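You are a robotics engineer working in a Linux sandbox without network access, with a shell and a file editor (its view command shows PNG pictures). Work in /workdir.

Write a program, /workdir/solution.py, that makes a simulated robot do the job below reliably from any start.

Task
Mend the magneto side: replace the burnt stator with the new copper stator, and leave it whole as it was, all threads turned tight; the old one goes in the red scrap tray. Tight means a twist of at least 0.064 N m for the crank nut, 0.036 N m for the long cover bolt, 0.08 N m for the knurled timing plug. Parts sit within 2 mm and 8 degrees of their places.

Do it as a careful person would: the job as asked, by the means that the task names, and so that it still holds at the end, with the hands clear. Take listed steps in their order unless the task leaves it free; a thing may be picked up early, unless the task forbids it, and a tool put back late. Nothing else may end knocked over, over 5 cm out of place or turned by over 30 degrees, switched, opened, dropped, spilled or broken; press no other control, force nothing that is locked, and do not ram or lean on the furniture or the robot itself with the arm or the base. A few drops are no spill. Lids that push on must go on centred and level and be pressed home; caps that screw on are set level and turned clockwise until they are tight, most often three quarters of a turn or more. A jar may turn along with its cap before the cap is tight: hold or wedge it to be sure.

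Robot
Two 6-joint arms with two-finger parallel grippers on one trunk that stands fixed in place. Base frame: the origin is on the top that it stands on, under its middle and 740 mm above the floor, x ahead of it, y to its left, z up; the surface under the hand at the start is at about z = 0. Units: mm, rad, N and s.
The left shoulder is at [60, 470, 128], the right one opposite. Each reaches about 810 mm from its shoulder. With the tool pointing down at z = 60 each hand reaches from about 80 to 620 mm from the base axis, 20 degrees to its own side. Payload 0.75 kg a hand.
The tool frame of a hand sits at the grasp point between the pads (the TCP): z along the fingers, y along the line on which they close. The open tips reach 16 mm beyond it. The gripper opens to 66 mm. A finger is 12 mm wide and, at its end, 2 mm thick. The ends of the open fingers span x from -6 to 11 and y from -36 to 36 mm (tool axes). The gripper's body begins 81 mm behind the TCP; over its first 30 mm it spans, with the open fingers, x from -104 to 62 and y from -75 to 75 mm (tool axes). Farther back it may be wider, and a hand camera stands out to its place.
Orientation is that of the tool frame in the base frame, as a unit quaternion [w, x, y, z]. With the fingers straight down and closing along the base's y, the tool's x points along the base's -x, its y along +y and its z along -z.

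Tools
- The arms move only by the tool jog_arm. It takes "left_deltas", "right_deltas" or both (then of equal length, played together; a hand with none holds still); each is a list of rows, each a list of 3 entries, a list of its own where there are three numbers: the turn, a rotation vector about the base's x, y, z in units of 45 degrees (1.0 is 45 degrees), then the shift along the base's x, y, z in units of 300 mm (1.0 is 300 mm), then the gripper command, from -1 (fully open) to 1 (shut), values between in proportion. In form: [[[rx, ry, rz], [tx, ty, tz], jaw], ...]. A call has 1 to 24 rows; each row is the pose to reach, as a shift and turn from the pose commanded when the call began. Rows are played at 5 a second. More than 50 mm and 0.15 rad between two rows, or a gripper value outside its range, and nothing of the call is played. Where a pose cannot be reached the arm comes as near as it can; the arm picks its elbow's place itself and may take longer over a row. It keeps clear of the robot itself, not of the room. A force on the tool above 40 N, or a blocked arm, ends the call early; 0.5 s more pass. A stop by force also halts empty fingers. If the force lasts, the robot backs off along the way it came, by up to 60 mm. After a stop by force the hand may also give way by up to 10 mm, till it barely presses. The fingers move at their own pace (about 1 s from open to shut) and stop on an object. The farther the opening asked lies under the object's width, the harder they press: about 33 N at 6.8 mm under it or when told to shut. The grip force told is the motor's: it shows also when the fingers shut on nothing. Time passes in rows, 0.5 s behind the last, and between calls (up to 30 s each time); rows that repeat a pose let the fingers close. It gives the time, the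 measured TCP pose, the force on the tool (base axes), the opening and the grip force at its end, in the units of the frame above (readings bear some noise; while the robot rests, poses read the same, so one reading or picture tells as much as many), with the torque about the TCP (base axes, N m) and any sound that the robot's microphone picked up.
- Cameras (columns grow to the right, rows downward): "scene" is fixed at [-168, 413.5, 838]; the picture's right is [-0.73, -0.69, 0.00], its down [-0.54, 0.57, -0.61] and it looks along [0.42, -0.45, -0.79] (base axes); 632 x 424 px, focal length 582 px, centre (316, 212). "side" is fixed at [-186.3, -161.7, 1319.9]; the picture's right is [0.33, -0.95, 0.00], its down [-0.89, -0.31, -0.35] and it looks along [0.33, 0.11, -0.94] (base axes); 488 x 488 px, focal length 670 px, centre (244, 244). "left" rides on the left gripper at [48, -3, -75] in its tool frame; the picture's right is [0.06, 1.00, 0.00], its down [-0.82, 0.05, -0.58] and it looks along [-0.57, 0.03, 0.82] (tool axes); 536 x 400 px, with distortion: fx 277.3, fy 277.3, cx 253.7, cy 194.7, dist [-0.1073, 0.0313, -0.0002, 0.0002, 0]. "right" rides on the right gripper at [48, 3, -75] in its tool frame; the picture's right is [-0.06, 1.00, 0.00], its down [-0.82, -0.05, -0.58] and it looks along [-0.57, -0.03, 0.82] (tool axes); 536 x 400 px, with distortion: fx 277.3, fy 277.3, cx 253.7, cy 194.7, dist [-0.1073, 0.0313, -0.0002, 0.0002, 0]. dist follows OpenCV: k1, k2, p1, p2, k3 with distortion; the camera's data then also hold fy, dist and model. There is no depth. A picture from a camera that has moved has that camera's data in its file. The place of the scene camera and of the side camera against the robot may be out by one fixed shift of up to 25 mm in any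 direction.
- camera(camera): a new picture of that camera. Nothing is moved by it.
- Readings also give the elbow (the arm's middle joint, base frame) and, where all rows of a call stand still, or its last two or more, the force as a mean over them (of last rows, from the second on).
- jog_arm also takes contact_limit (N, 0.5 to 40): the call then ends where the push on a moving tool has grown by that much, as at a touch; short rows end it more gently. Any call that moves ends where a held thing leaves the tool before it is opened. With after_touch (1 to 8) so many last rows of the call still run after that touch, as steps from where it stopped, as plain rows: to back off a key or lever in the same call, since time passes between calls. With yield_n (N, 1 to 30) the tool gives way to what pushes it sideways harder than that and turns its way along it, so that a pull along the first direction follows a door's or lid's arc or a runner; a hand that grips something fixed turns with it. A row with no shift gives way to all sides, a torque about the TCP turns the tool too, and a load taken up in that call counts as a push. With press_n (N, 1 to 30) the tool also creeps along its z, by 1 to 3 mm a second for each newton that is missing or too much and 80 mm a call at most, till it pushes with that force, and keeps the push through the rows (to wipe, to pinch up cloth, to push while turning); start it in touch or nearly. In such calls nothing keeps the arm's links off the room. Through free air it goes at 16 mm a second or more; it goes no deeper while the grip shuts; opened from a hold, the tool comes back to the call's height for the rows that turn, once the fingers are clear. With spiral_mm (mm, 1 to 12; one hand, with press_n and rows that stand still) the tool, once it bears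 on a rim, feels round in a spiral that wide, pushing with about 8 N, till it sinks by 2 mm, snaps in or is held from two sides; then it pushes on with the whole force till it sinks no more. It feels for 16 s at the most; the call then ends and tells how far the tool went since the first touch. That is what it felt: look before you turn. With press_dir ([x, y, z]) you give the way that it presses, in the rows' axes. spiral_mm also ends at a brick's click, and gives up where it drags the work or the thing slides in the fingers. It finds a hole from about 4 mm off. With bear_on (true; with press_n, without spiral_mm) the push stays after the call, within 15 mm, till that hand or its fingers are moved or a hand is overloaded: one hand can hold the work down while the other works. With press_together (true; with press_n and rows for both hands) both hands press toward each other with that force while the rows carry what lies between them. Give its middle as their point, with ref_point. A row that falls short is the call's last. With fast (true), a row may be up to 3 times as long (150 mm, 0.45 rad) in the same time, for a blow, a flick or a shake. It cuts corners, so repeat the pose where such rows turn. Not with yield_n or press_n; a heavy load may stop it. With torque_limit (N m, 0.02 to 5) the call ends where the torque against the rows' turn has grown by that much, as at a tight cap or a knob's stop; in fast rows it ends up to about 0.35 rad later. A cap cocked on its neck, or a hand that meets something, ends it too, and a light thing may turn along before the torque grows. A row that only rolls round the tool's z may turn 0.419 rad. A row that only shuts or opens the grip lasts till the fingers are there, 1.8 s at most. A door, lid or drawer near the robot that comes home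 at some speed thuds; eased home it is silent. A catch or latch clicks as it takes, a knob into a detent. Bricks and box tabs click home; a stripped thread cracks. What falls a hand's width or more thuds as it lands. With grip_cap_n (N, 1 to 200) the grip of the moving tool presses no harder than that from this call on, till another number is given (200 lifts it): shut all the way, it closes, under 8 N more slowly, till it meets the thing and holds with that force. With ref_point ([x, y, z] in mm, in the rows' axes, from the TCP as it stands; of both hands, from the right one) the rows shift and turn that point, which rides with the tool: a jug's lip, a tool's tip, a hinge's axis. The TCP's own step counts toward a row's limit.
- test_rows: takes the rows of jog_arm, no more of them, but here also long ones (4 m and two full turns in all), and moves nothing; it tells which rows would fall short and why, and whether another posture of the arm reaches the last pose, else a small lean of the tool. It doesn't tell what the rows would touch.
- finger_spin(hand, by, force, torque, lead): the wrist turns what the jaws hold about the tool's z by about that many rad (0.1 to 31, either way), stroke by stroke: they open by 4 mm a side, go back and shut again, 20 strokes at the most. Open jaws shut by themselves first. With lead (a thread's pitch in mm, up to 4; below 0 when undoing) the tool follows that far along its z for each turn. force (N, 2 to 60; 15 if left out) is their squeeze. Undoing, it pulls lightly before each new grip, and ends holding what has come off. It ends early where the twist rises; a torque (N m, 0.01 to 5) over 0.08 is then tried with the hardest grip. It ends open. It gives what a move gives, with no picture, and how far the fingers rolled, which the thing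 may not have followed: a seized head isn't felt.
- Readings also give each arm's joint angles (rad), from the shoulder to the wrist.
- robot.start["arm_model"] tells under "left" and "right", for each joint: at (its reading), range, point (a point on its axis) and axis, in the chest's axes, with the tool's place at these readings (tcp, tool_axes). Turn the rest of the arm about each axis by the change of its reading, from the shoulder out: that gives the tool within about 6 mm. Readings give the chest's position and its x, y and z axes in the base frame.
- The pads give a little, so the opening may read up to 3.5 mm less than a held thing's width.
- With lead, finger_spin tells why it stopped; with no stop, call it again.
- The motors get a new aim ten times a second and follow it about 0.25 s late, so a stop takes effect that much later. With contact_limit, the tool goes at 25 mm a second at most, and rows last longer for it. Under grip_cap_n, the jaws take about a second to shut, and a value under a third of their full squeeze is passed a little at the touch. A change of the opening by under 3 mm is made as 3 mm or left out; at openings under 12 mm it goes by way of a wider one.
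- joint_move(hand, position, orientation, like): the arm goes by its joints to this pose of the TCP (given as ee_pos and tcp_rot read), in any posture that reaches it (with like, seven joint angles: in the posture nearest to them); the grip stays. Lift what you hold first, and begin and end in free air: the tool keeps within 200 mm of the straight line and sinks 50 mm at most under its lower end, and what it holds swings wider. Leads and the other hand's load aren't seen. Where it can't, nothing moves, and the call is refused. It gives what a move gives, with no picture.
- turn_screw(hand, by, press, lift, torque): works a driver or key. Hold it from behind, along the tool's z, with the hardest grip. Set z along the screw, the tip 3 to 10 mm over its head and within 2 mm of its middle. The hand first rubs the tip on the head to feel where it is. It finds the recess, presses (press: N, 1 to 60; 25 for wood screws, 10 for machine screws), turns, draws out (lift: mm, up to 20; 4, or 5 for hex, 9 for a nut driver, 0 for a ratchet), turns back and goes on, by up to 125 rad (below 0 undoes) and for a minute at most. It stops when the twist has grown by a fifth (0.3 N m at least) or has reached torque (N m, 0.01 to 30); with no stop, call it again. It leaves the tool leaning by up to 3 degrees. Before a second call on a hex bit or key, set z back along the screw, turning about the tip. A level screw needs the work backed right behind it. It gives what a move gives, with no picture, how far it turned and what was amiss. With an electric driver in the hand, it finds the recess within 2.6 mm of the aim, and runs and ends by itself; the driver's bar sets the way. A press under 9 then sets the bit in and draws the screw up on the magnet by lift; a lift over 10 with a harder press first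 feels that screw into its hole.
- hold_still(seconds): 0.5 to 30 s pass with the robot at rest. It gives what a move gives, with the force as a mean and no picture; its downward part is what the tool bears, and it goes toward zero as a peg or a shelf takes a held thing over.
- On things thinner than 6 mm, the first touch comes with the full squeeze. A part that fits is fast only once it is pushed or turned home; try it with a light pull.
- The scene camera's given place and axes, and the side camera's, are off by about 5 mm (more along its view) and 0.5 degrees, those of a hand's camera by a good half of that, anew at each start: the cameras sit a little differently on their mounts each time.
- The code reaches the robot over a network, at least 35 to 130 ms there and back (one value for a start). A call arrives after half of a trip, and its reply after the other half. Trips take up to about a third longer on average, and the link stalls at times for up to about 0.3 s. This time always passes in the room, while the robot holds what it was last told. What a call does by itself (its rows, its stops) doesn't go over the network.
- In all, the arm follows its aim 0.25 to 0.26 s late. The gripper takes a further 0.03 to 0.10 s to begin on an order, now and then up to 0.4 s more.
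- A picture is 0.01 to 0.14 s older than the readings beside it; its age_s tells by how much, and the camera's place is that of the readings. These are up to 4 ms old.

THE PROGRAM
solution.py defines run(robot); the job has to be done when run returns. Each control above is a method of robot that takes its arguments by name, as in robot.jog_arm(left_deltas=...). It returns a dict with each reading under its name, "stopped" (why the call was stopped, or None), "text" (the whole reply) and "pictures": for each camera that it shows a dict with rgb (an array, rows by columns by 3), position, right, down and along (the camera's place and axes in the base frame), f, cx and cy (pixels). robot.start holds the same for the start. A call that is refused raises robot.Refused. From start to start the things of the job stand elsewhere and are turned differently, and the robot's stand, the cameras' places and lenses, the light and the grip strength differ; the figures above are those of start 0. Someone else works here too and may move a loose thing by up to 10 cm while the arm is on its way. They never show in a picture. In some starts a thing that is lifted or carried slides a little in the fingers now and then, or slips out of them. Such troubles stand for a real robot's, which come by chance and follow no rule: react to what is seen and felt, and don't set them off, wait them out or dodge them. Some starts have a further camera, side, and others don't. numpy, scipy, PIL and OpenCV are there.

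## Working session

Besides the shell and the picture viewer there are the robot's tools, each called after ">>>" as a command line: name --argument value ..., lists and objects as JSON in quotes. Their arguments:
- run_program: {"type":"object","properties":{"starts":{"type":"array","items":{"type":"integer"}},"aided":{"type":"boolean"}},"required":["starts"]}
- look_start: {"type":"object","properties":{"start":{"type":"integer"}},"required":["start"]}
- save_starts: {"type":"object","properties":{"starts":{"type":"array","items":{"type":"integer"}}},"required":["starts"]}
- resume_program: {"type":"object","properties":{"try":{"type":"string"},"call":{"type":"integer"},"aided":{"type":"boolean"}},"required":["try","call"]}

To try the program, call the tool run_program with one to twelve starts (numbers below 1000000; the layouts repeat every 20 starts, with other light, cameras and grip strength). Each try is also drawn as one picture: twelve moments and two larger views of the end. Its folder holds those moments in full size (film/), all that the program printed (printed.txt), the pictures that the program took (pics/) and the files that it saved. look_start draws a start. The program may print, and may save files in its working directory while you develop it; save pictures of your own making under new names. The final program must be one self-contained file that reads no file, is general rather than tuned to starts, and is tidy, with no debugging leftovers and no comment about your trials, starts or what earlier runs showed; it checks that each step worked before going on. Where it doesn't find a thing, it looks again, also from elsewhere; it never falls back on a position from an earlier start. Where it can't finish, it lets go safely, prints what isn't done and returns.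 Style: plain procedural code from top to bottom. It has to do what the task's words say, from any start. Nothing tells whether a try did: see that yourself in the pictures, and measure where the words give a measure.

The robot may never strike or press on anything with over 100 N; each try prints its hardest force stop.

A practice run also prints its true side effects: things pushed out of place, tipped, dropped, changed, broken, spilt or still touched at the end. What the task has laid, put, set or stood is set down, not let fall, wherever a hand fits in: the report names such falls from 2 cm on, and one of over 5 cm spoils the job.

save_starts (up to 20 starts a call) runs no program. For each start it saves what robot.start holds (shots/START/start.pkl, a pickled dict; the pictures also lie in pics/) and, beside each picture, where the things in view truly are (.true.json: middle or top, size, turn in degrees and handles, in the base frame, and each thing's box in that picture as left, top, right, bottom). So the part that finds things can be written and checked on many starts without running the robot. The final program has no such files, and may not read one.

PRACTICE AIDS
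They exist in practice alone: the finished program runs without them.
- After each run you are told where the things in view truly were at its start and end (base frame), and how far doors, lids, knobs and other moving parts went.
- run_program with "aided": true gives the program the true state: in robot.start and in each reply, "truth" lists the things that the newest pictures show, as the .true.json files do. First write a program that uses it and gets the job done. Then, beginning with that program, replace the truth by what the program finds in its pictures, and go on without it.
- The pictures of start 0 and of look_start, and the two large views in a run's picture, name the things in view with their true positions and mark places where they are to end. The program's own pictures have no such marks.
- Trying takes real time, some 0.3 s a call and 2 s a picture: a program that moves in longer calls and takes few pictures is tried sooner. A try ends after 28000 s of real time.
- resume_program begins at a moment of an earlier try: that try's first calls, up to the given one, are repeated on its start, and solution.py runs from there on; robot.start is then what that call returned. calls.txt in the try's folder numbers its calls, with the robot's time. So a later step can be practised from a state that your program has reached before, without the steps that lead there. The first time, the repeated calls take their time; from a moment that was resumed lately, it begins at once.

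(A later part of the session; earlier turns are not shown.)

```bash
cd /workdir && cat src/45_bench.py src/55_threads.py src/90_dev.py
```

```text
# ---------------------------------------------------------------- the bench, and ways across it

CELL, CELLS = 5, 150
GRID = level_grid(np.zeros(2), CELLS, CELL, 0)
CRANK = np.zeros(3)
FIXED_POSTS = CASE_POSTS + OPEN_POSTS[1:] + [(*at, 6, 50, 70) for at in DOWELS]
WORK_AREA = (GRID[..., 0] < 410) & (np.abs(GRID[..., 1] + 40) < 620)
FROM_ENGINE = np.float32(np.maximum(beyond_case(GRID), 0))


def distance_from(mask):
    return cv2.distanceTransform((~mask).astype(np.uint8), cv2.DIST_L2, 5) * CELL


def around(middle):
    """The distance of each cell of the map from a place."""
    return span((GRID - middle).T).T


def off_way(point, end):
    """How far a point lies beside the straight way from the crank to an end. Either may be the whole map."""
    share = np.clip((point * end * FLAT).sum(-1) / ((end * end * FLAT).sum(-1) + 1), 0, 1)
    return span((point - share[..., None] * end).T).T


def on_map(values, points):
    return sample(values, points[..., 1::-1] / CELL + CELLS)


def map_bench(shots):
    """Map how far each place lies from any thing (room) and from tall things (headroom)."""
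    tint, weight = 0, 1e-9
    for shot in shots:
        shot.R, shot.t = lens_pose(shot.arm, shot.q, shot.arm.calibration)
        pixels = project(shot, GRID)
        share = sample(shot.clear, pixels) * (shot.t[2] / np.linalg.norm(GRID - shot.t, axis=2)) ** 10
        tint, weight = tint + sample(shot.tint, pixels) * share[..., None], weight + share
    red, blue = cv2.GaussianBlur(tint / weight[..., None], (0, 0), 1).transpose(2, 0, 1)
    grey = (blue + 0.25 * red > 0.06) & (red < 0.45) | (weight < 1e-3)
    bases = np.any([around(shoulder(arm)) < 110 for arm in world.arms], 0)
    ahead = (GRID - pole()) @ world.axes[0] > 40
    large = distance_from(~(grey & ahead & (FROM_ENGINE > 20))) > 45
    tall = (distance_from(large) < 46) | bases | (around(pole()) < POLE_RADIUS) | ~WORK_AREA
    world.stains, world.headroom = cv2.GaussianBlur(red, (0, 0), 4), distance_from(tall)
    world.room = distance_from(grey | (red - 0.5 * blue > 0.24) | (FROM_ENGINE < 10) | tall)


def crowding(p, R, part):
    """How much the hand is hemmed in at this pose by things other than the part: 0 when it is well clear."""
    points = np.vstack([finger_corners(p, R, part.opening), body_corners(p + 30 * R[:, 2], R)])
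    z = points[:, 2]
    posts = [(*other.t[:2], other.radius, 0, other.t[2] + other.top) for other in vars(world.parts).values()
             if other is not part and (other.placed or other.mounted)]
    gaps = [np.maximum(span((points - [x, y, 0]).T) - radius, z - top) for x, y, radius, _, top in posts + FIXED_POSTS]
    gaps += [np.maximum(beyond_case(points), z - 45), np.maximum(np.abs(span(points.T) - 70) - 3, z - 60)]
    unknown = np.maximum(on_map(world.room, points), z - 55)
    return (ramp(np.min(gaps + [unknown], 0), 6, -6).sum() / 2 + 1.5 * ramp(np.array(gaps), 1, -3).sum()
            + 4 * ramp(on_map(world.headroom, points).min(), 30, 0))


def plan_spots(arm, parts, ways):
    """Places for these parts in turn: near the engine, with room for the hand and away from where others pass."""
    margin = np.minimum(world.headroom - 105, 480 - around(shoulder(arm)))
    drawbacks = 0.03 * around(CRANK) + 10 * ramp(off_way(world.tray, GRID), 130, 80) + 20 * np.maximum(world.stains, 0)
    plan = Record(arm=arm, spots=[], merit=-0.05 * reach(arm, CRANK))
    for part in parts:
        fits, merit = np.minimum(margin, world.room - max(part.radius + 10, 40)), -drawbacks
        for other, spot in plan.spots:
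            fits = np.minimum(fits, around(spot) - max(other.radius + part.radius + 25, other.radius + 50, part.radius + 50))
            merit -= 0.15 * other.top * ramp(off_way(spot, GRID), other.radius + 60, other.radius)
        for end in ways + [spot for _, spot in plan.spots]:
            merit -= 0.15 * part.top * ramp(off_way(GRID, end), part.radius + 60, part.radius)
        merit += np.minimum(fits, 15) + 2 * np.minimum(fits, 0)
        best = np.unravel_index(merit.argmax(), merit.shape)
        plan.spots.append((part, GRID[best]))
        plan.merit += merit[best] if fits[best] > -12 else -np.inf
    return plan


def choose_spots(parts, ways):
    """Settle which arm works at the crank and where it puts the parts that are to go back."""
    arms = [arm for arm in world.arms if reach(arm, CRANK) < 505 or arm is nearest_arm(CRANK)]
    plan = max((plan_spots(arm, order, ways) for arm in arms for order in permutations(parts)), key=lambda plan: plan.merit)
    if plan.merit == -np.inf:
        raise Stuck('there is no room on the bench for the parts')
    world.arm = plan.arm
    for part, spot in plan.spots:
        part.spot = spot
    note('spots', plan.arm.name, plan.merit, *[f'{part.name} {spot[:2]}' for part, spot in plan.spots])


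def detour(arm, start, end):
    """The places to pass between two places so as to keep away from tall things: none or one."""
    def cost(*places):
        legs = [(on_map(world.headroom, np.linspace(a, b, 20)), span(b - a)) for a, b in zip(places, places[1:])]
        return sum(length * np.mean(1 + (np.maximum(125 - gaps, 0) / 15) ** 2) for gaps, length in legs)

    limit = max(reach(arm, start), reach(arm, end))
    vias = level_grid((start + end) / 2, 4, 40, end[2]).reshape(-1, 3)
    ways = [[]] + [[via] for via in vias if 200 < reach(arm, via) < limit]
    return min(ways, key=lambda way: cost(start, *way, end) + 60 * len(way))


def hang(part, R):
    """How far a part that is so turned reaches below its origin."""
    return part.radius * span(R[:, 2]) + part.top * max(-R[2, 2], 0)


def clear_height(part, R):
    """The height at which a tool that is so turned carries the part over all low things."""
    axes = R @ part.grip.R.T
    return 118 + max(part.overhang + hang(part, axes) + axes[2] @ part.grip.p, 16)


def travel(arm, p, R):
    """Rise above all low things, cross over to a pose and come down to it."""
    for other in world.arms:
        if other is not arm:
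            park(other)
    here, axes = pose(arm)
    if span(p - here) > 12:
        z = max(clear_height(arm.held, axes), clear_height(arm.held, R)) if arm.held else 180
        if here[2] < z - 3:
            glide(arm, here * FLAT + z * UP, leaning(arm, here * FLAT + z * UP, axes), 25)
        above = p * FLAT + max(z, p[2]) * UP
        rolled = readings_for(arm, p, R)[5]
        for via in detour(arm, pose(arm)[0], above):
            glide(arm, via, leaning(arm, via, upright(arm, via, rolled)))
        if above[2] > p[2] + 10:
            glide(arm, above, leaning(arm, above, R))
    glide(arm, p, R)


def park(arm):
    if not arm.parked:
        p = shoulder(arm) + polar(240, 0, 320) @ world.axes
        here, axes = pose(arm)
        if here[2] < 170:
            glide(arm, here * FLAT + 180 * UP, leaning(arm, here * FLAT + 180 * UP, axes), 25)
        for via in detour(arm, pose(arm)[0], p) + [p]:
            glide(arm, via, leaning(arm, via, upright(arm, via)), 45)
        arm.parked = True


def look_at(arm, target, distance, angle, retreat):
    """A picture of a place from above. Where the hand has no room, it is taken from nearer to the retreat."""
    for share in np.linspace(0, 1, 9):
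        for more in (0, 0.6, -0.6, 1.2, -1.2, 1.8, -1.8):
            aim = target + (retreat - target) * share
            p, R = view_pose(arm, aim, distance, np.clip(angle + more, -ROLL_END, ROLL_END))
            fits = on_map(world.headroom, body_corners(p, R)).min() > 10 and clears_pole(p, R)
            if fits and reach(arm, p) > 190 and stretch(arm, p, R) < 590:
                travel(arm, p, R)
                return shoot(arm)
    return shoot(arm)


# ---------------------------------------------------------------- threads

# For each kind: the TCP's height when it is tight, the pitch and the length of the thread, the opening
# to come with, the widths that the fingers may then show, their squeeze in N and the twist to reach in N m.
BOLT = Record(name='cover bolt', z=135, pitch=1.0, length=6.5, opening=20, widths=(8, 12), squeeze=22, twist=0.14)
NUT = Record(name='crank nut', z=115.5, pitch=1.25, length=7.2, opening=32, widths=(15, 19.5), squeeze=30, twist=0.19)
PLUG = Record(name='timing plug', z=145, pitch=0.0, length=0.0, opening=44, widths=(26, 31.5), squeeze=200, twist=0.2)
WRIST_STIFFNESS = 10.0


def stroke_ends(arm, p):
    """The angles of the last joint at the clockwise and anticlockwise end of a stroke that clears the pole."""
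    ends = []
    for way in (-arm.side, arm.side):
        angles = way * np.linspace(0, ROLL_END, 28)
        ends.append(angles[np.cumprod([clears_pole(p, upright(arm, p, angle)) for angle in angles]).sum() - 1])
    return ends


def come_over(arm, p):
    """Come above a head with open fingers and check the calibration there."""
    jaws(arm, 66)
    travel(arm, p + 45 * UP, leaning(arm, p + 45 * UP, upright(arm, p)))
    sight_engine(arm)


def take_head(arm, kind, p, angle, squeeze):
    """Roll back to the start of a stroke and shut the middle of the pads on a head."""
    R = upright(arm, p, angle)
    for attempt in range(4):
        if arm.width < kind.widths[0]:
            rise(arm, 25)
        jaws(arm, kind.opening)
        roll(arm, angle)
        at = p - 2 * R[:, 0]
        if pose(arm)[0][2] > p[2] + 15:
            go(arm, at + 14 * UP, R, within=1.5, height_within=2.5)
            glide(arm, at, R)
        settle(arm, at, R, 1.0, 1.3)
        jaws(arm, 0, grip_cap_n=squeeze)
        if kind.widths[0] < arm.width < kind.widths[1]:
            return
        note('MISS', kind.name, arm.width, pose(arm)[0], at)
        p = p + (1 if arm.width > kind.widths[1] else -1) * UP
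        leave_head(arm, kind)
        come_over(arm, p)
    raise Stuck(f'the fingers do not find the {kind.name}')


def leave_head(arm, kind):
    if arm.width > kind.widths[0]:
        jaws(arm, kind.opening)
    rise(arm, 35)
    roll(arm, 0)


def unscrew(arm, kind, middle):
    """Undo a thread stroke by stroke until a light pull shows that it is free. Ends holding the head."""
    low = middle + kind.z * UP
    tight_end, loose_end = stroke_ends(arm, low)
    come_over(arm, low)
    undone = 0.0
    for _ in range(24):
        take_head(arm, kind, low + min(undone, kind.length) * UP, tight_end, 200)
        roll(arm, loose_end)
        if arm.width < kind.widths[0]:
            continue
        undone += kind.pitch * abs(arm.q[5] - tight_end) / (2 * np.pi)
        if undone > kind.length + 0.5 * kind.pitch:
            z = pose(arm)[0][2]
            rise(arm, 8)
            note('pull', kind.name, round(undone, 1), round(pose(arm)[0][2] - z, 1), arm.width, true(kind.name))
            if pose(arm)[0][2] > z + 4.5 and kind.widths[0] < arm.width:
                return
            swing(arm, arm.q)
    raise Stuck(f'the {kind.name} does not come free')


def wring(arm, kind):
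    """Turn on in small steps until the wrist's lag shows the wanted twist. Whether it got there."""
    for _ in range(10):
        roll(arm, arm.aim[5] - arm.side * 0.01)
        twist = arm.side * (arm.q[5] - arm.aim[5]) * WRIST_STIFFNESS
        note(' twist', round(twist, 2), DEV.last[arm.name + '_moment'][2], arm.width, arm.q[5] / DEG)
        if not kind.widths[0] < arm.width < kind.widths[1]:
            break
        if twist > kind.twist:
            roll(arm, arm.q[5])
            return True
    return False


def tighten(arm, kind, middle):
    """Do a thread up stroke by stroke until it has run in and takes the wanted twist."""
    low = middle + kind.z * UP
    tight_end, loose_end = stroke_ends(arm, low)
    left = kind.length
    for _ in range(20):
        take_head(arm, kind, low + max(left, 0) * UP, loose_end if kind.length else 0, kind.squeeze)
        begun = arm.q[5]
        stopped = not kind.length or roll(arm, tight_end, 0.4 if left > 1.7 else 0.15, torque_limit=0.08)['stopped']
        left -= kind.pitch * abs(arm.q[5] - begun) / (2 * np.pi)
        if stopped and arm.width > kind.widths[0] and wring(arm, kind):
            note('tight', kind.name, 'left', round(left, 1), true(kind.name))
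            leave_head(arm, kind)
            if left > 2:
                raise Stuck(f'the {kind.name} jams before it has run in')
            return
    raise Stuck(f'the {kind.name} does not get tight')



# ==== development only
import pickle, sys, os, traceback, zlib
np.set_printoptions(precision=2, suppress=True, linewidth=200)
DEV = Record(calls=0, truth=None, clock=0, out=None, last=None)
def note(*a):
    print('[%d %.0f]' % (DEV.calls, DEV.clock), *[round(float(x), 2) if isinstance(x, (float, np.floating)) else x for x in a], file=DEV.out, flush=True)
def dev_load(folder):
    out = []
    with open(folder + '/rec.pkl', 'rb') as f:
        while True:
            try: out.append(pickle.load(f))
            except EOFError: return out
class DevEnd(BaseException): pass
class DevRobot:
    def __init__(self, robot, resume=None):
        self.robot = robot; self.old = dev_load('/workdir/runs/' + resume[0])[:resume[1] + 1] if resume else []
        self.Refused = robot.Refused if robot else type('Refused', (Exception,), {})
        self.f = open('rec.pkl', 'wb') if robot else None
        self.start = self.old[0][2] if resume else robot.start
        DEV.calls = 0; DEV.truth = self.start.get('truth'); DEV.crank = ([np.array(t['centre']) * FLAT for t in DEV.truth or [] if 'plug' in t['name']] + [None])[0]
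        if robot: pickle.dump(('start', {}, self.start), self.f)
    def __getattr__(self, name):
        def f(**k):
            DEV.calls += 1
            if DEV.calls < len(self.old):
                n, k, r = self.old[DEV.calls]
                if n != name: raise RuntimeError('replay differs at %d: %s for %s' % (DEV.calls, name, n))
            elif self.robot is None: raise DevEnd()
            else:
                try: r = getattr(self.robot, name)(**k)
                except self.Refused as e: r = {'refused': str(e)}
            if self.f: pickle.dump((name, k, r), self.f); self.f.flush()
            if 'refused' in r: note('REFUSED', name, r['refused']); raise self.Refused(r['refused'])
            DEV.truth = r.get('truth', DEV.truth); DEV.clock = r.get('clock', DEV.clock); DEV.last = r
            if r.get('stopped') and 'torque' not in r['stopped']: note('STOP', r['stopped'][:110])
            for l in r['text'].split('\n'):
                if 'heard' in l: note(l)
            return r
        return f
def true(name):
    if DEV.crank is None: return ''
    return ' '.join('T%s y%d t%d' % (np.round(np.array(t['centre']) - DEV.crank).astype(int).tolist(), wrap(t['yaw'] + 90, 360), t['tilt']) for t in DEV.truth or [] if name.split()[-1] in t['name'] and name.split()[0] in t['name'] and 'centre' in t and not (name == 'cover' and 'bolt' in t['name']))
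real_run = run
def run(robot):
    DEV.out = open('log.txt', 'w')
    try: real_run(DevRobot(robot, RESUME))
    except Exception: traceback.print_exc(file=DEV.out); print('CRASH', traceback.format_exc()[-300:])
```

```bash
cd /workdir && cat src/50_parts.py
```

```text
# ---------------------------------------------------------------- the parts

def grips(contact, pad, headings, leans=(0,)):
    """Tool poses in a part's frame that put a point of the pads on a point of the part."""
    axes = [spin((degrees - 90) * DEG) @ DOWN @ turn([0, lean * DEG, 0]) for degrees in headings for lean in leans]
    return [Record(R=R, p=np.array(contact) - R @ pad) for R in axes]


def attitudes(tilts, spins=(0,)):
    """Ways in which a fallen part may lie, but for the direction of its tilt."""
    return [turn([tilt * DEG, 0, 0]) @ spin(degrees * DEG) for tilt in tilts for degrees in spins]


def make_part(name, seat, radius, top, outline, yaws, falls, all_grips, opening, widths, load=0):
    """A part's frame has its origin under its middle, and is not turned when the part is mounted."""
    return Record(name=name, seat=seat * UP, radius=radius, top=top, small=radius < 20, outline=outline,
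                  yaws=np.array(yaws) * DEG, falls=falls, grips=all_grips, opening=opening, widths=widths, load=load,
                  overhang=0, pace=12, R=np.eye(3), t=seat * UP, mounted=True, placed=False, fallen=False,
                  grip=None, failed=[])


def make_parts():
    any_way, sixths = range(0, 360, 15), range(30, 360, 60)
    stator_grips = [grip for lug in (60, 180, 300)
                    for grip in grips(polar(2.7, lug, 9), (3, 0, 11.5), (lug, lug + 180), (-10, -5, 0, 5, 10))]
    stator = (58.5, 40, 15, stator_outline, range(0, 120, 5), attitudes((10, 24), range(0, 60, 10)),
              stator_grips, 66, (53, 60), 1)
    parts = Record(
        cover=make_part('cover', 60, 90, 79, cover_outline, [0], attitudes((6, 14, 22)),
                        grips(75 * UP, (2, 0, 10), any_way), 46, (26, 31.5), 4),
        nut=make_part('crank nut', 97, 11, 11, nut_outline, range(0, 60, 10), attitudes((10, 97), (0, 30)) + attitudes([172]),
                      grips(7 * UP, (2, 0, 11.5), sixths, (-12, 0, 12)), 32, (15, 19.5)),
        washer=make_part('washer', 94, 13, 3, washer_outline, [0], attitudes((5, 27)),
                         grips(1.5 * UP, (3, 0, 15), any_way, (-27, -10, 0, 10, 27)), 36, (20.5, 25)),
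        flywheel=make_part('flywheel', 56, 50, 38, flywheel_outline, range(0, 360, 10), attitudes((8, 20, 34, 50)),
                           grips(33 * UP, (3, 0, 12), sixths, (-12, 0, 12)), 44, (26.5, 31), 3),
        burnt=make_part('burnt stator', *stator), copper=make_part('copper stator', *stator))
    parts.copper.mounted = False
    # The loose bolts hang out below the cover. They and the nut leave the mouth of a thread only under a slow pull.
    parts.cover.overhang = 10
    parts.cover.pace = parts.nut.pace = 0.6
    return parts


def poles(degrees):
    """Points on the windings of these poles of a stator."""
    return np.array([polar(radius, bearing, 13) for radius in (27, 32) for bearing in degrees])


COPPER_PATCHES = [(poles((30, 150, 210, 270, 330)), COPPER, 6), (poles((90,)), COPPER, -1),
                  (circle(8, 0, 6), BENCH, 1), (circle(48, 6, 12), BENCH, 1)]
RIB_POINTS = np.array([[[way * x, y * np.sqrt(59 ** 2 - x ** 2), 56.5] for y in np.linspace(-1, 1, 41)]
                       for way in (-1, 1) for x in np.r_[31:40:0.25, 45:54:0.25]])


def along_ribs(shot, R, t, within, step):
    """The cover's axes, turned by up to so many degrees until they run along the ribs on its top."""
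    def sharpness(axes):
        a, b = (project(shot, (RIB_POINTS + [x, 0, 0]) @ axes.T + t) for x in (-0.25, 0.25))
        slope = sample(shot.channels[..., 0], b) - sample(shot.channels[..., 0], a)
        return (np.mean(np.clip(slope, -0.03, 0.03) * (sample(shot.clear, a) > 0.99), 1) ** 2).sum()

    return max((R @ spin(degrees * DEG) for degrees in np.arange(-within, within, step)), key=sharpness)


def coppery(shot, R, t):
    """How much a stator at this pose looks like the new one, which has copper on all poles but a white one."""
    copper, white = (sample(shot.materials[..., COPPER], project(shot, points @ R.T + t)).mean()
                     for points, _, _ in COPPER_PATCHES[:2])
    return copper - white / 2


def fit_outline(shot, part, R, t, spread, ranges=(6, 4, 3, 2, 2)):
    """Where a part has fallen, it may as well be brighter as darker than what lies round it."""
    def outline(eye):
        *shape, contrast = part.outline(eye)
        return *shape, contrast * (not part.fallen)

    return fit(shot, outline, R, t, spread, ranges)


def fit_part(shot, part, R, t, spread, ranges=(6, 4, 3, 2, 2)):
    """The part's pose near a guess, and whether the picture bears it out."""
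    found = fit_outline(shot, part, R, t, spread, ranges)
    if part.name == 'cover':
        found.R = along_ribs(shot, turn(np.cross(R[:, 2], found.R[:, 2])) @ R, found.t, 4, 0.1)
    found.good = found.share > (0.75 if part.small else 0.6) and found.whole > 0.35
    return found


def leeway(part, shift):
    """The spread for fitting a loose part: one that stands on the bench has a known height and no tilt."""
    if part.fallen:
        return [shift, shift, 1.5 if part.small else shift] + [0.02 * shift] * 3
    return [shift, shift, 0.4 * shift, 1e-3, 1e-3, 0.025 * shift]


def examine(shot, part, guess):
    """Fit a part where the search has put it, and settle which way round it lies."""
    spread = leeway(part, 5)
    found = fit_outline(shot, part, guess.R, guess.t, spread)
    R, t = turn(np.cross(guess.R[:, 2], found.R[:, 2])) @ guess.R, found.t
    if part.name == 'cover':
        R = along_ribs(shot, R, t, 90, 1)
        R = max(R, R @ spin(np.pi),
                key=lambda R: search(shot, edge_patches(loose_heads_outline, R), t, 3, 1, [0])[0].score)
    elif not part.small:
        R = max((found.R @ spin(yaw) for yaw in part.yaws),
                key=lambda R: fit_outline(shot, part, R, t, spread, (3, 2)).count)
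    found = fit_part(shot, part, R, t, spread)
    found.good &= found.whole > 0.55
    if 'stator' in part.name:
        found.R = max((found.R @ spin(third * 120 * DEG) for third in range(3)), key=lambda R: coppery(shot, R, found.t))
        found.good &= (coppery(shot, found.R, found.t) > 0.4) == (part.name == 'copper stator')
    return found


def resting_places(part, near):
    """Where a loose part may lie: the middle and radius of each level area."""
    places = [(near * FLAT, 260), (world.tray + 4 * UP, 50)]
    if part.fallen and span(near) < 260:
        places += [(np.array([0, -40, 50.5]), 140)]
        places += [(82.5 * UP, 50), (part.seat, 3), (part.seat + 7 * UP, 3)] if part.small else [(np.array([0, -40, 66]), 140)]
    if part.fallen and part.small and world.parts.cover.placed:
        places.append((world.parts.cover.t + 55 * UP, 65))
    return places


def could_lie(part, t, level):
    """Whether something bears a part at this level there, and nothing else is known to stand in its place."""
    others = [other for other in vars(world.parts).values() if other is not part and (other.placed or other.mounted)]
    beneath = [other for other in others if span(t - other.t) < other.radius and other.t[2] + other.top > level + 1]
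    if level < 10:
        free = not part.fallen or level > 0 or on_map(world.room, t) > 2 or beyond_case(t) < 50
        return free and beyond_case(t) > 0 and not beneath
    if not part.small:
        return beyond_case(t) < 25
    return level > 90 or (beyond_case(t) < 0 and not beneath if level < 52 else bool(beneath))


LOOKALIKES = [circle(14, 86, 12, SPROCKET), circle(11, 72, 12, SWITCH), circle(11, 76, 12, COIL),
              *(circle(7, 70, 12, at) for at in DOWELS), *(circle(7, 60, 12, at) for at in BOLTS)]


def spot_part(shot, part, places):
    """The best fit of a part in one of these places: standing level or, if it has fallen, in any way."""
    guesses, candidates = [], [Record(good=False, count=0, whole=0)]
    for middle, radius in places:
        view = without(shot, *LOOKALIKES, *[CASE_RIM[:, :3] + 50 * UP] * int(middle[2] < 10)) if part.small else shot
        for R in part.falls if part.fallen else [np.eye(3)]:
            step, yaws = (3, np.arange(0, 360, 15) * DEG) if part.fallen else (2, part.yaws)
            for guess in search(view, edge_patches(part.outline, R), middle + hang(part, R) * UP, radius,
                                1.25 if part.small else step, yaws, 2):
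                guess.R, guess.view = guess.R @ R, view
                if guess.score > 0.3 and could_lie(part, guess.t, middle[2]):
                    guesses.append(guess)
    for guess in sorted(guesses, key=lambda guess: -guess.score)[:10 if part.fallen else 3]:
        found = examine(guess.view, part, guess)
        candidates.append(found)
        note(' guess', part.name, round(guess.score, 2), found.t, round(heading(found.R[:, 0]) / DEG, 1), 't', round(np.arccos(min(1, found.R[2, 2])) / DEG), round(found.share, 2), round(found.whole, 2), found.count, found.good)
    return max(candidates, key=lambda found: (found.good, found.whole))


def look_for(arm, part, target, distance, angle):
    """Take a picture and seek the part in it, first as standing on the bench and then as fallen."""
    shot = look_at(arm, target, distance, angle, part.spot)
    for fallen in (False, True):
        part.fallen = fallen
        found = spot_part(shot, part, resting_places(part, target))
        if found.good:
            break
    return found


def find(arm, part):
    """Look for a loose part: first where it was last, then from other sides and from places round about."""
    jaws(arm, 66)
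    last, distance = part.t * FLAT, 240 if part.small else 270
    views = [(last, distance, 0), (last, distance + 60, 1.8), (last, distance + 60, -1.8)]
    views += [(last + offset, distance + 60, 0) for offset in circle(170, 0, 6)]
    for target, distance, angle in views:
        found = look_for(arm, part, target + 60 * UP * (beyond_case(target) < 30), distance, angle)
        if part.fallen and found.whole > 0.4:
            found = look_for(arm, part, found.t + part.top * found.R[:, 2] / 2, 190 + part.radius, angle)
        if found.good:
            part.R, part.t = found.R, found.t
            note('found', part.name, part.t, round(heading(part.R[:, 0]) / DEG, 1), 't', round(np.arccos(min(1, found.R[2, 2])) / DEG), true(part.name))
            return True
    part.fallen = False
    return False


def lies_at(arm, part, R, t):
    """Whether a picture from where the hand stands shows the part at this pose."""
    found = fit_part(shoot(arm), part, R, t, [2, 2, 2, 0.02, 0.02, 0.05])
    note(' lies', part.name, found.t - t, turn_vector(found.R @ R.T) / DEG, round(found.share, 2), round(found.whole, 2), true(part.name))
    return found.good and np.linalg.norm(found.t - t) < 2.2 and np.linalg.norm(turn_vector(found.R @ R.T)) < 6 * DEG


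# ---------------------------------------------------------------- picking up and setting down

# How far the hand can lean either way about its closing line with the fingertips on the bench, in degrees.
FULL_LEANS = (-45, 32)


def tool_at(grip, R, t, height=0.0):
    """The tool pose that goes with this grip when the part has this pose, raised by a height."""
    return t + R @ grip.p + height * UP, R @ grip.R


def awkwardness(arm, part, p, R):
    """How badly a tool pose suits the wrist's range, the arm's reach and the surroundings."""
    try:
        *_, pitch, rolled = readings_for(arm, p, R)
    except Stuck:
        return 100
    wrist = 0.05 * rolled ** 2 + 20 * ramp(abs(rolled), 2.6, 3.0) + 20 * ramp(abs(pitch - 1.25), 0.8, 1.0)
    return wrist + 6 * ramp(stretch(arm, p + 50 * UP, R), 555, 605) + crowding(p, R, part) + 10 * (not clears_pole(p, R))


def choose_grip(arm, part, places):
    """The grip that is least awkward at all these places, leans least and is unlike those that have just failed."""
    def cost(grip):
        failures = sum(ramp(np.linalg.norm(turn_vector(R.T @ part.R @ grip.R)), 0.7, 0) for R in part.failed)
        return (sum(awkwardness(arm, part, *tool_at(grip, *place)) for place in places)
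                + lean_weight * (1 + grip.R[2, 2]) + 3 * failures)

    lean_weight = 3 if part.fallen else 20 if 'stator' in part.name else 150
    return min(righting_grips(part) if tumbled(part) else part.grips, key=cost)


def tumbled(part):
    return part.name == 'crank nut' and part.R[2, 2] < 0.7


def righting_grips(nut):
    """Grips on the flange of a tumbled nut. They lean, if there is room, against the turn that will right it."""
    hinges = np.arange(0, 360, 30) if nut.R[2, 2] < -0.85 else np.array([heading(nut.R[:, 2]) / DEG - 90])
    return [Record(R=nut.R.T @ grip.R, p=grip.p @ nut.R) for turned, lean in zip((0, 180), FULL_LEANS)
            for grip in grips(3 * nut.R[:, 2], (3, 0, 10), hinges + turned, (0, lean / 2, lean))]


def shut_on(arm, part, grip):
    """Shut the fingers. Whether the opening then shows that they hold the part."""
    jaws(arm, 0, grip_cap_n=200)
    note('shut', part.name, arm.width, pose(arm)[0], true(part.name))
    if not part.widths[0] < arm.width < part.widths[1] + 3 * tumbled(part):
        return False
    arm.held, arm.load, part.grip, part.placed, part.failed = part, part.load, grip, False, []
    return True


def release(arm, width):
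    """Take the load off the arm and open the fingers. The part's place is kept for the next look."""
    part, arm.held, arm.load = arm.held, None, 0.0
    if part:
        p, R = pose(arm)
        axes = R @ part.grip.R.T
        part.R, part.t, part.fallen = spin(heading(axes[:, 0])), p - axes @ part.grip.p, False
        swing(arm, arm.q)
    jaws(arm, width)


def grip_mounted(arm, part, goal):
    """Grip a part in its place on the engine. A wrong opening tells whether the fingers were too high or low."""
    part.R, part.t, height = np.eye(3), part.seat, 0.0
    grip = choose_grip(arm, part, [(part.R, part.t), goal])
    for attempt in range(5):
        if attempt % 2 == 0:
            jaws(arm, 66)
            travel(arm, *tool_at(grip, part.R, part.t, 45))
            sight_engine(arm)
        jaws(arm, part.opening)
        go(arm, *tool_at(grip, part.R, part.t, 15), within=1.0, height_within=2.0)
        go(arm, *tool_at(grip, part.R, part.t, height), height_within=0.7)
        if shut_on(arm, part, grip):
            return
        height += 0.9 if arm.width > part.widths[1] else -0.9
        jaws(arm, part.opening)
    rise(arm, 40)
    part.mounted = False


def grip_loose(arm, part, goal):
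    """Grip a part that has been found, looking again on the way in, in case it has been moved."""
    def before(distance):
        p, R = tool_at(grip, part.R, part.t)
        return p - distance * R[:, 2], R

    grip = choose_grip(arm, part, [(part.R, part.t)] + [goal] * (not part.fallen))
    note(' grip', np.round(part.R @ grip.R[:, 2], 2), round(heading(part.R @ grip.R[:, 1]) / DEG), round(awkwardness(arm, part, *before(0)), 1))
    travel(arm, *before(50))
    for distance in (50, 15):
        found = fit_part(shoot(arm), part, part.R, part.t, leeway(part, 3), (8, 5, 3, 2, 2))
        note(' again', found.t - part.t, round(heading(found.R[:, 0]) / DEG, 1), 't', round(np.arccos(min(1, found.R[2, 2])) / DEG), round(found.share, 2), round(found.whole, 2))
        if not found.good:
            break
        part.R, part.t = found.R, found.t
        if distance == 50:
            jaws(arm, part.opening)
            if not go(arm, *before(15), within=1.0, height_within=2.0):
                break
    else:
        if tumbled(part) or (part.name == 'washer' and span(part.t) > 5):
            there = go(arm, *before(4), height_within=1.5) and lower(arm, *before(0), 4) < 5
        else:
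            there = go(arm, *before(0), height_within=0.8)
        if there and shut_on(arm, part, grip):
            return
        jaws(arm, part.opening)
    part.failed.append(part.R @ grip.R)
    glide(arm, *before(50))


def check_hold(arm, supported):
    """Measure in a picture how the part sits in the fingers. Gives how far its rim has moved since the last time."""
    part, (p, R), shot = arm.held, pose(arm), shoot(arm)
    shot.R, shot.t = R.T @ shot.R, (shot.t - p) @ R
    axes, middle = part.grip.R.T, -part.grip.p @ part.grip.R
    tilt = 1e-3 if supported or part.small else 0.04
    spread = [2, 1.5, 0.2 if supported else 1.5, tilt / 4, tilt, 1e-3 if part.name in ('cover', 'washer') else 0.04]
    found = fit_part(shot, part, axes, middle, spread, (8, 6, 4, 3, 2, 2))
    change = np.linalg.norm(found.t - middle) + part.radius * np.linalg.norm(turn_vector(found.R @ axes.T))
    note(' hold', part.name, found.t - middle, turn_vector(found.R @ axes.T) / DEG, round(found.share, 2), round(found.whole, 2), true(part.name))
    if found.share < (0.45 if 'stator' in part.name else 0.6):
        return np.inf
    part.grip = Record(R=found.R.T, p=-found.t @ found.R)
    return change


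def lift_off(arm):
    """Draw the held part straight up until it is clear of the crank."""
    part, (p, R) = arm.held, pose(arm)
    clear = clear_height(part, R)
    for z in (p[2] + 16, p[2] + 30, clear, clear):
        height = pose(arm)[0][2]
        if height < clear - 3:
            glide(arm, p * FLAT + min(z, clear) * UP, R, part.pace if height < p[2] + 13 else 12)
    note('lifted', part.name, pose(arm)[0], true(part.name))
    if pose(arm)[0][2] < clear - 8:
        raise Stuck(f'the {part.name} does not come off')
    part.mounted = False


def set_down(arm, place, R=np.eye(3)):
    """Lower the held part until the bench bears it, and let go."""
    part = arm.held
    travel(arm, *tool_at(part.grip, R, place, 14))
    height = lower(arm, *tool_at(part.grip, R, place), 14)
    note('down', part.name, round(height, 1), true(part.name))
    if height > 12:
        rise(arm, 20)
        raise Stuck(f'the {part.name} meets something where it is to be set down')
    release(arm, part.opening)
    part.placed = True
    rise(arm, 30)


def turn_over(arm, nut):
    """Set a tumbled nut down turned as far toward upright as the hand can lean."""
    axes = max((DOWN @ turn([0, lean * DEG, 0]) @ nut.grip.R.T for lean in FULL_LEANS), key=lambda R: R[2, 2])
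    place = nut.spot + hang(nut, axes) * UP
    set_down(arm, place, min((spin(degrees * DEG) @ axes for degrees in range(0, 360, 15)),
                             key=lambda R: awkwardness(arm, nut, *tool_at(nut.grip, R, place))))


def pick_up(arm, part, goal):
    """One try at gripping a part, wherever it is. False if it is out of sight or reach."""
    if part.mounted:
        grip_mounted(arm, part, goal)
        return True
    if not find(arm, part):
        return False
    if part.small and world.parts.flywheel.mounted and span(part.t) < 67 and part.t[2] < 75:
        return False
    grip_loose(arm, part, goal)
    if arm.held:
        check_hold(arm, not part.fallen)
    return True


def dig_out(part, put_back):
    """Get at a small part that may have fallen into the gap round the flywheel."""
    parts, part.t, part.placed = world.parts, CRANK, False
    above = [(each, refit) for each, refit in ((parts.washer, refit_washer), (parts.flywheel, refit_flywheel))
             if each.mounted]
    for each, _ in above:
        put_aside(each)
    put_aside(part)
    for _, refit in reversed(above if put_back else []):
        refit()


def handle(arm, part, goal, deliver):
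    """Pick a part up and deliver it. If it is missed or slips out, look for it and begin again."""
    to_crank, felt_for = span(goal[1]) < 20, False
    for _ in range(12):
        try:
            if arm.held or pick_up(arm, part, goal):
                if not arm.held:
                    continue
                if span(part.t) < 20:
                    lift_off(arm)
                if tumbled(part):
                    turn_over(arm, part)
                elif to_crank and (part.t[2] > 10 or part.R[2, 2] < 0.99):
                    set_down(arm, part.spot)
                else:
                    return deliver()
            elif span(part.t) < 20 and not felt_for:
                part.mounted = felt_for = True
            elif part.small and world.parts.flywheel.mounted:
                dig_out(part, to_crank)
            else:
                raise Stuck(f'the {part.name} was not found')
        except Lost as trouble:
            note('LOST', trouble, pose(arm)[0], true(part.name))
            release(arm, 66)
            part.mounted = False
            rise(arm, 20)
    raise Stuck(f'the {part.name} could not be moved')


def put_aside(part):
    if not part.placed:
        handle(world.arm, part, (np.eye(3), part.spot), lambda: set_down(world.arm, part.spot))


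def thread_on(arm, part, guided, rest, slack, axes=np.eye(3)):
    """Lower the held part over the crank, from the height at which it is guided to that at which it rests."""
    travel(arm, *tool_at(part.grip, axes, part.seat, 118 + part.overhang - part.seat[2]))
    for attempt, offset in enumerate([np.zeros(3)] * 2 + list(circle(1.2, 0, 4))):
        if not part.small and check_hold(arm, False) > (5 if part.name == 'cover' else 9):
            break
        turned = spin((0, 0, 3, -3, 6, -6)[attempt] * DEG * (part.name == 'flywheel')) @ axes
        go(arm, *tool_at(part.grip, turned, part.seat + offset, guided + 8), within=1.2, height_within=3.0)
        go(arm, *tool_at(part.grip, turned, part.seat + offset, guided), within=0.6, height_within=2.5)
        note(' over', part.name, pose(arm)[0], true(part.name))
        p, R = tool_at(part.grip, turned, part.seat + offset, rest)
        # The cover has to follow its bolts as they drop into their holes, or they rock it.
        height = plunge(arm, p, R) if part.name == 'cover' else lower(arm, p, R, 10)
        note(' rests', part.name, round(height, 1), pose(arm)[0], true(part.name))
        if height < slack:
            return
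        glide(arm, *tool_at(part.grip, axes, part.seat, guided + 8), part.pace)
    lift_off(arm)
    set_down(arm, part.spot)
    raise Lost(f'the {part.name} does not go into its place as it is held')
```

```bash
cd /workdir && cat src/60_job.py
```

```text
# ---------------------------------------------------------------- the job

TRAY_PATCHES = [(square(50, 8), RED, 1), (square(50, 8), BENCH, -1), (square(72, 20), RED, -1),
                (square(72, 20), BENCH, 1), *edge_patches(lambda eye: visible([square(62, 22)], eye))]


def spot_tray(shot, near, radius, step):
    """The likeliest place of the scrap tray in a picture, leaving out what a held stator hides."""
    if shot.arm.held:
        shot = without(shot, circle(44, -8, 16) + pose(shot.arm)[0])
    return search(shot, TRAY_PATCHES, near * FLAT, radius, step, np.arange(0, 90, 5) * DEG)[0]


def survey(robot):
    """Calibrate the arms, map the bench, find the tray and the new stator and choose places for the parts."""
    begin(robot)
    find_engine(robot.start)
    for arm in world.arms:
        overlook(arm, 0)
    shots, parts = [], world.parts
    for arm in world.arms:
        shots += calibrate(arm)
        for degrees in (70, 35, -30, 0):
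            overlook(arm, degrees)
            shots.append(shoot(arm, True))
        arm.parked = True
    map_bench(shots)
    tray = max((spot_tray(shot, shot.t, 280, 4) for shot in shots), key=lambda guess: guess.score)
    yaws = np.arange(0, 360, 10) * DEG
    copper = max((search(shot, COPPER_PATCHES, shot.t * FLAT, 280, 4, yaws)[0] for shot in shots),
                 key=lambda guess: guess.score)
    note('tray', tray.t, tray.score, 'copper', copper.t, copper.score, true('red tray'), true('copper'))
    if tray.score < 0.4 or copper.score < 0.25:
        raise Stuck('the scrap tray or the copper stator was not found')
    world.tray = parts.burnt.spot = tray.t
    parts.copper.t = parts.copper.spot = copper.t
    parts.copper.placed = True
    world.room = np.minimum(world.room, around(tray.t) - 75)
    empty = np.where(around(copper.t) < 90, np.minimum(FROM_ENGINE, world.headroom), world.room)
    world.room = np.minimum(world.room, around(copper.t) - 45)
    choose_spots([parts.washer, parts.nut, parts.flywheel, parts.cover], [tray.t, copper.t])
    world.room = np.float32(empty)


def bolts_in_turn():
    """The bolts, with those first that the other arm than the one for the crank has to turn."""
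    return sorted(BOLTS, key=lambda bolt: nearest_arm(bolt) is world.arm)


def undo_bolts():
    """The loose bolts stay in their sleeves in the cover."""
    for bolt in bolts_in_turn():
        arm = nearest_arm(bolt)
        unscrew(arm, BOLT, bolt)
        rise(arm, -7)
        leave_head(arm, BOLT)


def take_off_cover():
    put_aside(world.parts.cover)
    world.outline = open_engine_outline


def take_off_nut():
    arm, nut = world.arm, world.parts.nut
    unscrew(arm, NUT, CRANK)
    shut_on(arm, nut, choose_grip(arm, nut, [(np.eye(3), nut.spot)]))
    nut.mounted = False
    put_aside(nut)


def find_tray(arm):
    for angle in (0, 2, -2):
        tray = spot_tray(look_at(arm, world.tray, 300, angle, CRANK), world.tray, 200, 2)
        note('tray', tray.t, tray.score, true('red tray'))
        if tray.score > (0.3 if arm.held else 0.5):
            world.tray = world.parts.burnt.spot = tray.t
            return
    raise Stuck('the scrap tray was not found')


def scrap_burnt_stator():
    arm, stator = nearest_arm(world.tray), world.parts.burnt

    def deliver():
        for _ in range(3):
            travel(arm, *tool_at(stator.grip, np.eye(3), world.tray, 32))
            tray = spot_tray(shoot(arm), world.tray, 130, 2)
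            note('tray', tray.t, tray.score, true('red tray'))
            if tray.score > 0.15 and span(tray.t - world.tray) < 22:
                break
            find_tray(arm)
        set_down(arm, world.tray + 4 * UP)
        rise(arm, 20)
        if not spot_part(shoot(arm), stator, [(world.tray + 4 * UP, 22)]).good:
            raise Lost('the burnt stator does not lie in the tray')

    jaws(arm, 66)
    find_tray(arm)
    handle(arm, stator, (np.eye(3), world.tray), deliver)


def fit_copper_stator():
    stator = world.parts.copper
    arm = nearest_arm(stator.t)

    def deliver():
        world.snapped = False
        thread_on(arm, stator, 19, 1, 3)
        q = arm.q
        for newtons in (8, 12, 15, 18, 21, 24):
            if not world.snapped:
                reply = press(arm, q, newtons)
                note(' press', newtons, pose(arm)[0], reply[arm.name + '_force'], true('copper'))
        if not world.snapped:
            raise Stuck('the copper stator does not snap home')
        let_go_in_place(arm, stator)

    grip = choose_grip(arm, stator, [(np.eye(3), stator.seat)])
    jaws(arm, 66)
    travel(arm, *tool_at(grip, np.eye(3), stator.seat, 55))
    sight_engine(arm)
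    handle(arm, stator, (np.eye(3), stator.seat), deliver)


def let_go_in_place(arm, part):
    release(arm, part.opening)
    rise(arm, 45)
    jaws(arm, 66)
    if not lies_at(arm, part, np.eye(3), part.seat):
        raise Lost(f'the {part.name} does not sit in its place')
    part.R, part.t, part.mounted = np.eye(3), part.seat, True


def refit(part, guided):
    def deliver():
        thread_on(world.arm, part, guided, 0, 3)
        let_go_in_place(world.arm, part)

    handle(world.arm, part, (np.eye(3), part.seat), deliver)


def refit_flywheel():
    refit(world.parts.flywheel, 33)


def refit_washer():
    """The washer may catch on the thread, down which it slides once it is let go. A pinch shows it in place."""
    arm, washer = world.arm, world.parts.washer

    def deliver():
        thread_on(arm, washer, 18, 0, 14)
        release(arm, washer.opening)
        for height in (0.5, 1.3, -0.3, 2.1):
            go(arm, *tool_at(washer.grip, np.eye(3), washer.seat, height), height_within=0.7)
            jaws(arm, 0)
            note(' pinch', arm.width, pose(arm)[0], true('washer'))
            there = washer.widths[0] < arm.width < washer.widths[1]
            jaws(arm, washer.opening)
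            if there:
                washer.t, washer.mounted = washer.seat, True
                return rise(arm, 40)
        raise Lost('the washer is not on the crank')

    handle(arm, washer, (np.eye(3), washer.seat), deliver)


def refit_nut():
    arm, nut = world.arm, world.parts.nut

    def deliver():
        axes = upright(arm, CRANK, stroke_ends(arm, CRANK)[1]) @ nut.grip.R.T
        thread_on(arm, nut, 16, NUT.length, 4.8, spin(heading(axes[:, 0])))
        release(arm, 24)

    handle(arm, nut, (np.eye(3), nut.seat), deliver)
    tighten(arm, NUT, CRANK)


def refit_cover():
    refit(world.parts.cover, 15)
    world.outline = closed_engine_outline


def tighten_bolts():
    for bolt in bolts_in_turn():
        come_over(nearest_arm(bolt), bolt + BOLT.z * UP)
        tighten(nearest_arm(bolt), BOLT, bolt)


def tighten_plug():
    come_over(world.arm, PLUG.z * UP)
    tighten(world.arm, PLUG, CRANK)


def stand_clear():
    """Set down what is still held, open the fingers and take both hands away."""
    for arm in world.arms:
        if arm.held and span(pose(arm)[0]) > 20:
            set_down(arm, arm.held.spot)
        release(arm, max(arm.width, 40))
        if pose(arm)[0][2] < 180:
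            rise(arm, 40)
        park(arm)


def run(robot):
    world.parts = parts = make_parts()
    steps = [('survey the bench', lambda: survey(robot)),
             ('undo the cover bolts', undo_bolts),
             ('take off the cover', take_off_cover),
             ('take off the crank nut', take_off_nut),
             ('take off the washer', lambda: put_aside(parts.washer)),
             ('take off the flywheel', lambda: put_aside(parts.flywheel)),
             ('put the burnt stator in the scrap tray', scrap_burnt_stator),
             ('fit the copper stator', fit_copper_stator),
             ('refit the flywheel', refit_flywheel),
             ('refit the washer', refit_washer),
             ('refit and tighten the crank nut', refit_nut),
             ('refit the cover', refit_cover),
             ('tighten the cover bolts', tighten_bolts),
             ('tighten the timing plug', tighten_plug)]
    done = 0
    try:
        for name, step in steps:
            note('==', name)
            step()
            done += 1
        print('The stator is replaced and the engine is whole again.')
    except (Stuck, Lost, robot.Refused) as trouble:
        note('STUCK', trouble)
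        print(f'Stopped because {trouble}. Not done:', '; '.join(name for name, _ in steps[done:]))
    try:
        if done:
            stand_clear()
    except (Stuck, Lost, robot.Refused) as trouble:
        print(f'The hands are not clear, because {trouble}.')
```

```bash
cd /workdir && cat src/60_job.py dev/drop_hook.py > dev/job_drop.py && ./build.sh dev/job_drop.py && wc -l solution.py && cat dev/ed.py dev/sh.py dev/rd.py
```

```text
1951 solution.py
def sub(p, *pairs):
    p='/workdir/src/'+p; s=open(p).read()
    for a,b in pairs:
        assert s.count(a)==1,(p,a,s.count(a))
        s=s.replace(a,b)
    open(p,'w').write(s)
def between(p,a,b,new):
    p='/workdir/src/'+p; s=open(p).read(); i=s.index(a); j=s.index(b,i) if b else len(s); open(p,'w').write(s[:i]+new+s[j:])
exec(open('/workdir/dev/off.py').read()); load_src()
def raw_shots(run):
    """replay a run with its own program and keep each hand picture with its pose"""
    os.makedirs('/tmp/shots', exist_ok=True); cache = f'/tmp/shots/{run}.pkl'
    if os.path.exists(cache): return pickle.load(open(cache, 'rb'))
    G = {}; exec(compile(open(f'/workdir/runs/{run}/solution.py').read(), run, 'exec'), G)
    out = []; _s = G['shoot']; D = G['DEV']; D.out = open('/dev/null', 'w'); W = G['world']
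    def sh(arm, *a, **k):
        s = _s(arm, *a, **k); pic = D.last['pictures'][arm.name]
        out.append(dict(call=D.calls, picture=pic, arm=arm.name, R=s.R, t=s.t, tool=G['pose'](arm), width=arm.width, truth=D.truth, crank=D.crank,
            held=arm.held and arm.held.name, grip=arm.held and (arm.held.grip.R, arm.held.grip.p), tints=list(W.tints[arm.name]), caller=sys._getframe(1).f_code.co_name, q=arm.q, nviews=len(arm.views), _arm=arm))
        return s
    G['shoot'] = sh; _m = G['map_bench']
    def mb(*a, **k):
        for o in out: o['R'], o['t'] = G['lens_pose'](o['_arm'], o['q'], o['_arm'].calibration); o['tool'] = G['pose'](o['_arm'], o['q']); o['survey'] = True
        return _m(*a, **k)
    G['map_bench'] = mb
    try: G['real_run'](G['DevRobot'](None, (run, 10**6)))
    except G['DevEnd']: pass
    for o in out: del o['_arm']
    res = dict(shots=out, origin=W.origin, axes=W.axes, arms=[{k: v for k, v in vars(a).items() if k != 'held'} for a in W.arms])
    pickle.dump(res, open(cache, 'wb')); return res
def build(o):
    world.tints = {o['arm']: list(o['tints'])}
    s = make_shot(o['picture'], o['arm'], o['R'], o['t'], False); s.width = o['width']; s.tool = o['tool']; mask_fingers(s, *o['tool'], 7 if o['nviews'] > 5 else 21)
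    s.truth, s.call, s.caller, s.held, s.grip, s.crank, s.q, s.rgb = o['truth'], o['call'], o['caller'], o['held'], o['grip'], o['crank'], o['q'], np.array(o['picture']['rgb'], np.uint8)
    s.survey = o.get('survey', False); s.arm = [a for a in world.arms if a.name == o['arm']][0]; s.name = str(s.call)
    return s
def load(run, pick=lambda o: True):
    r = raw_shots(run); world.origin, world.axes = r['origin'], r['axes']; world.arms = [Record(**a, held=None) for a in r['arms']]
    return [build(o) for o in r['shots'] if pick(o)]
def tru(s, name):
    t = [t for t in s.truth if name in t['name'] and 'centre' in t]
    return (np.array(t[0]['centre']) - s.crank, (t[0]['yaw'] + 90) * DEG) if t else None
def crop(im, s, t, r, k=2, size=400):
    c = project(s, t) * k; rad = int(r * s.focal[0] / np.linalg.norm(s.t - t) * k * 1.25); im = np.pad(im, ((rad, rad), (rad, rad), (0, 0))); c = c.astype(int) + rad
    c = np.clip(c, rad, np.array(im.shape[1::-1]) - rad - 1)
    return cv2.resize(im[c[1] - rad:c[1] + rad, c[0] - rad:c[0] + rad], (size, size), interpolation=cv2.INTER_CUBIC if 2 * rad < size else cv2.INTER_AREA)
def label(im, text):
    im = np.ascontiguousarray(im); cv2.putText(im, str(text), (3, 14), 0, 0.5, (0, 255, 255), 1); return im
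I3 = np.eye(3)
import sys,pickle,numpy as np
np.set_printoptions(precision=1,suppress=True,linewidth=200)
run,arm,a,b=sys.argv[1],sys.argv[2],int(sys.argv[3]),int(sys.argv[4]); name=sys.argv[5] if len(sys.argv)>5 else None
with open(f'/workdir/runs/{run}/rec.pkl','rb') as f:
    for i in range(b+1):
        try: n,k,r=pickle.load(f)
        except EOFError: break
        if i>=a and 'refused' not in r:
            t=[(np.round(t['centre']).astype(int).tolist(),round(t['yaw']),round(t['tilt'])) for t in r.get('truth',[]) if name and name in t['name'] and 'centre' in t]
            if arm+'_ee_pos' in r: print(i,n,len(k.get(arm+'_deltas',[])),r['clock'],np.array(r[arm+'_ee_pos']),'F',np.array(r[arm+'_force']),'w',r[arm+'_grip_width'],r[arm+'_grip_force'],(r['stopped'] or '')[:40],*t)
            else: print(i,n,*t)
```

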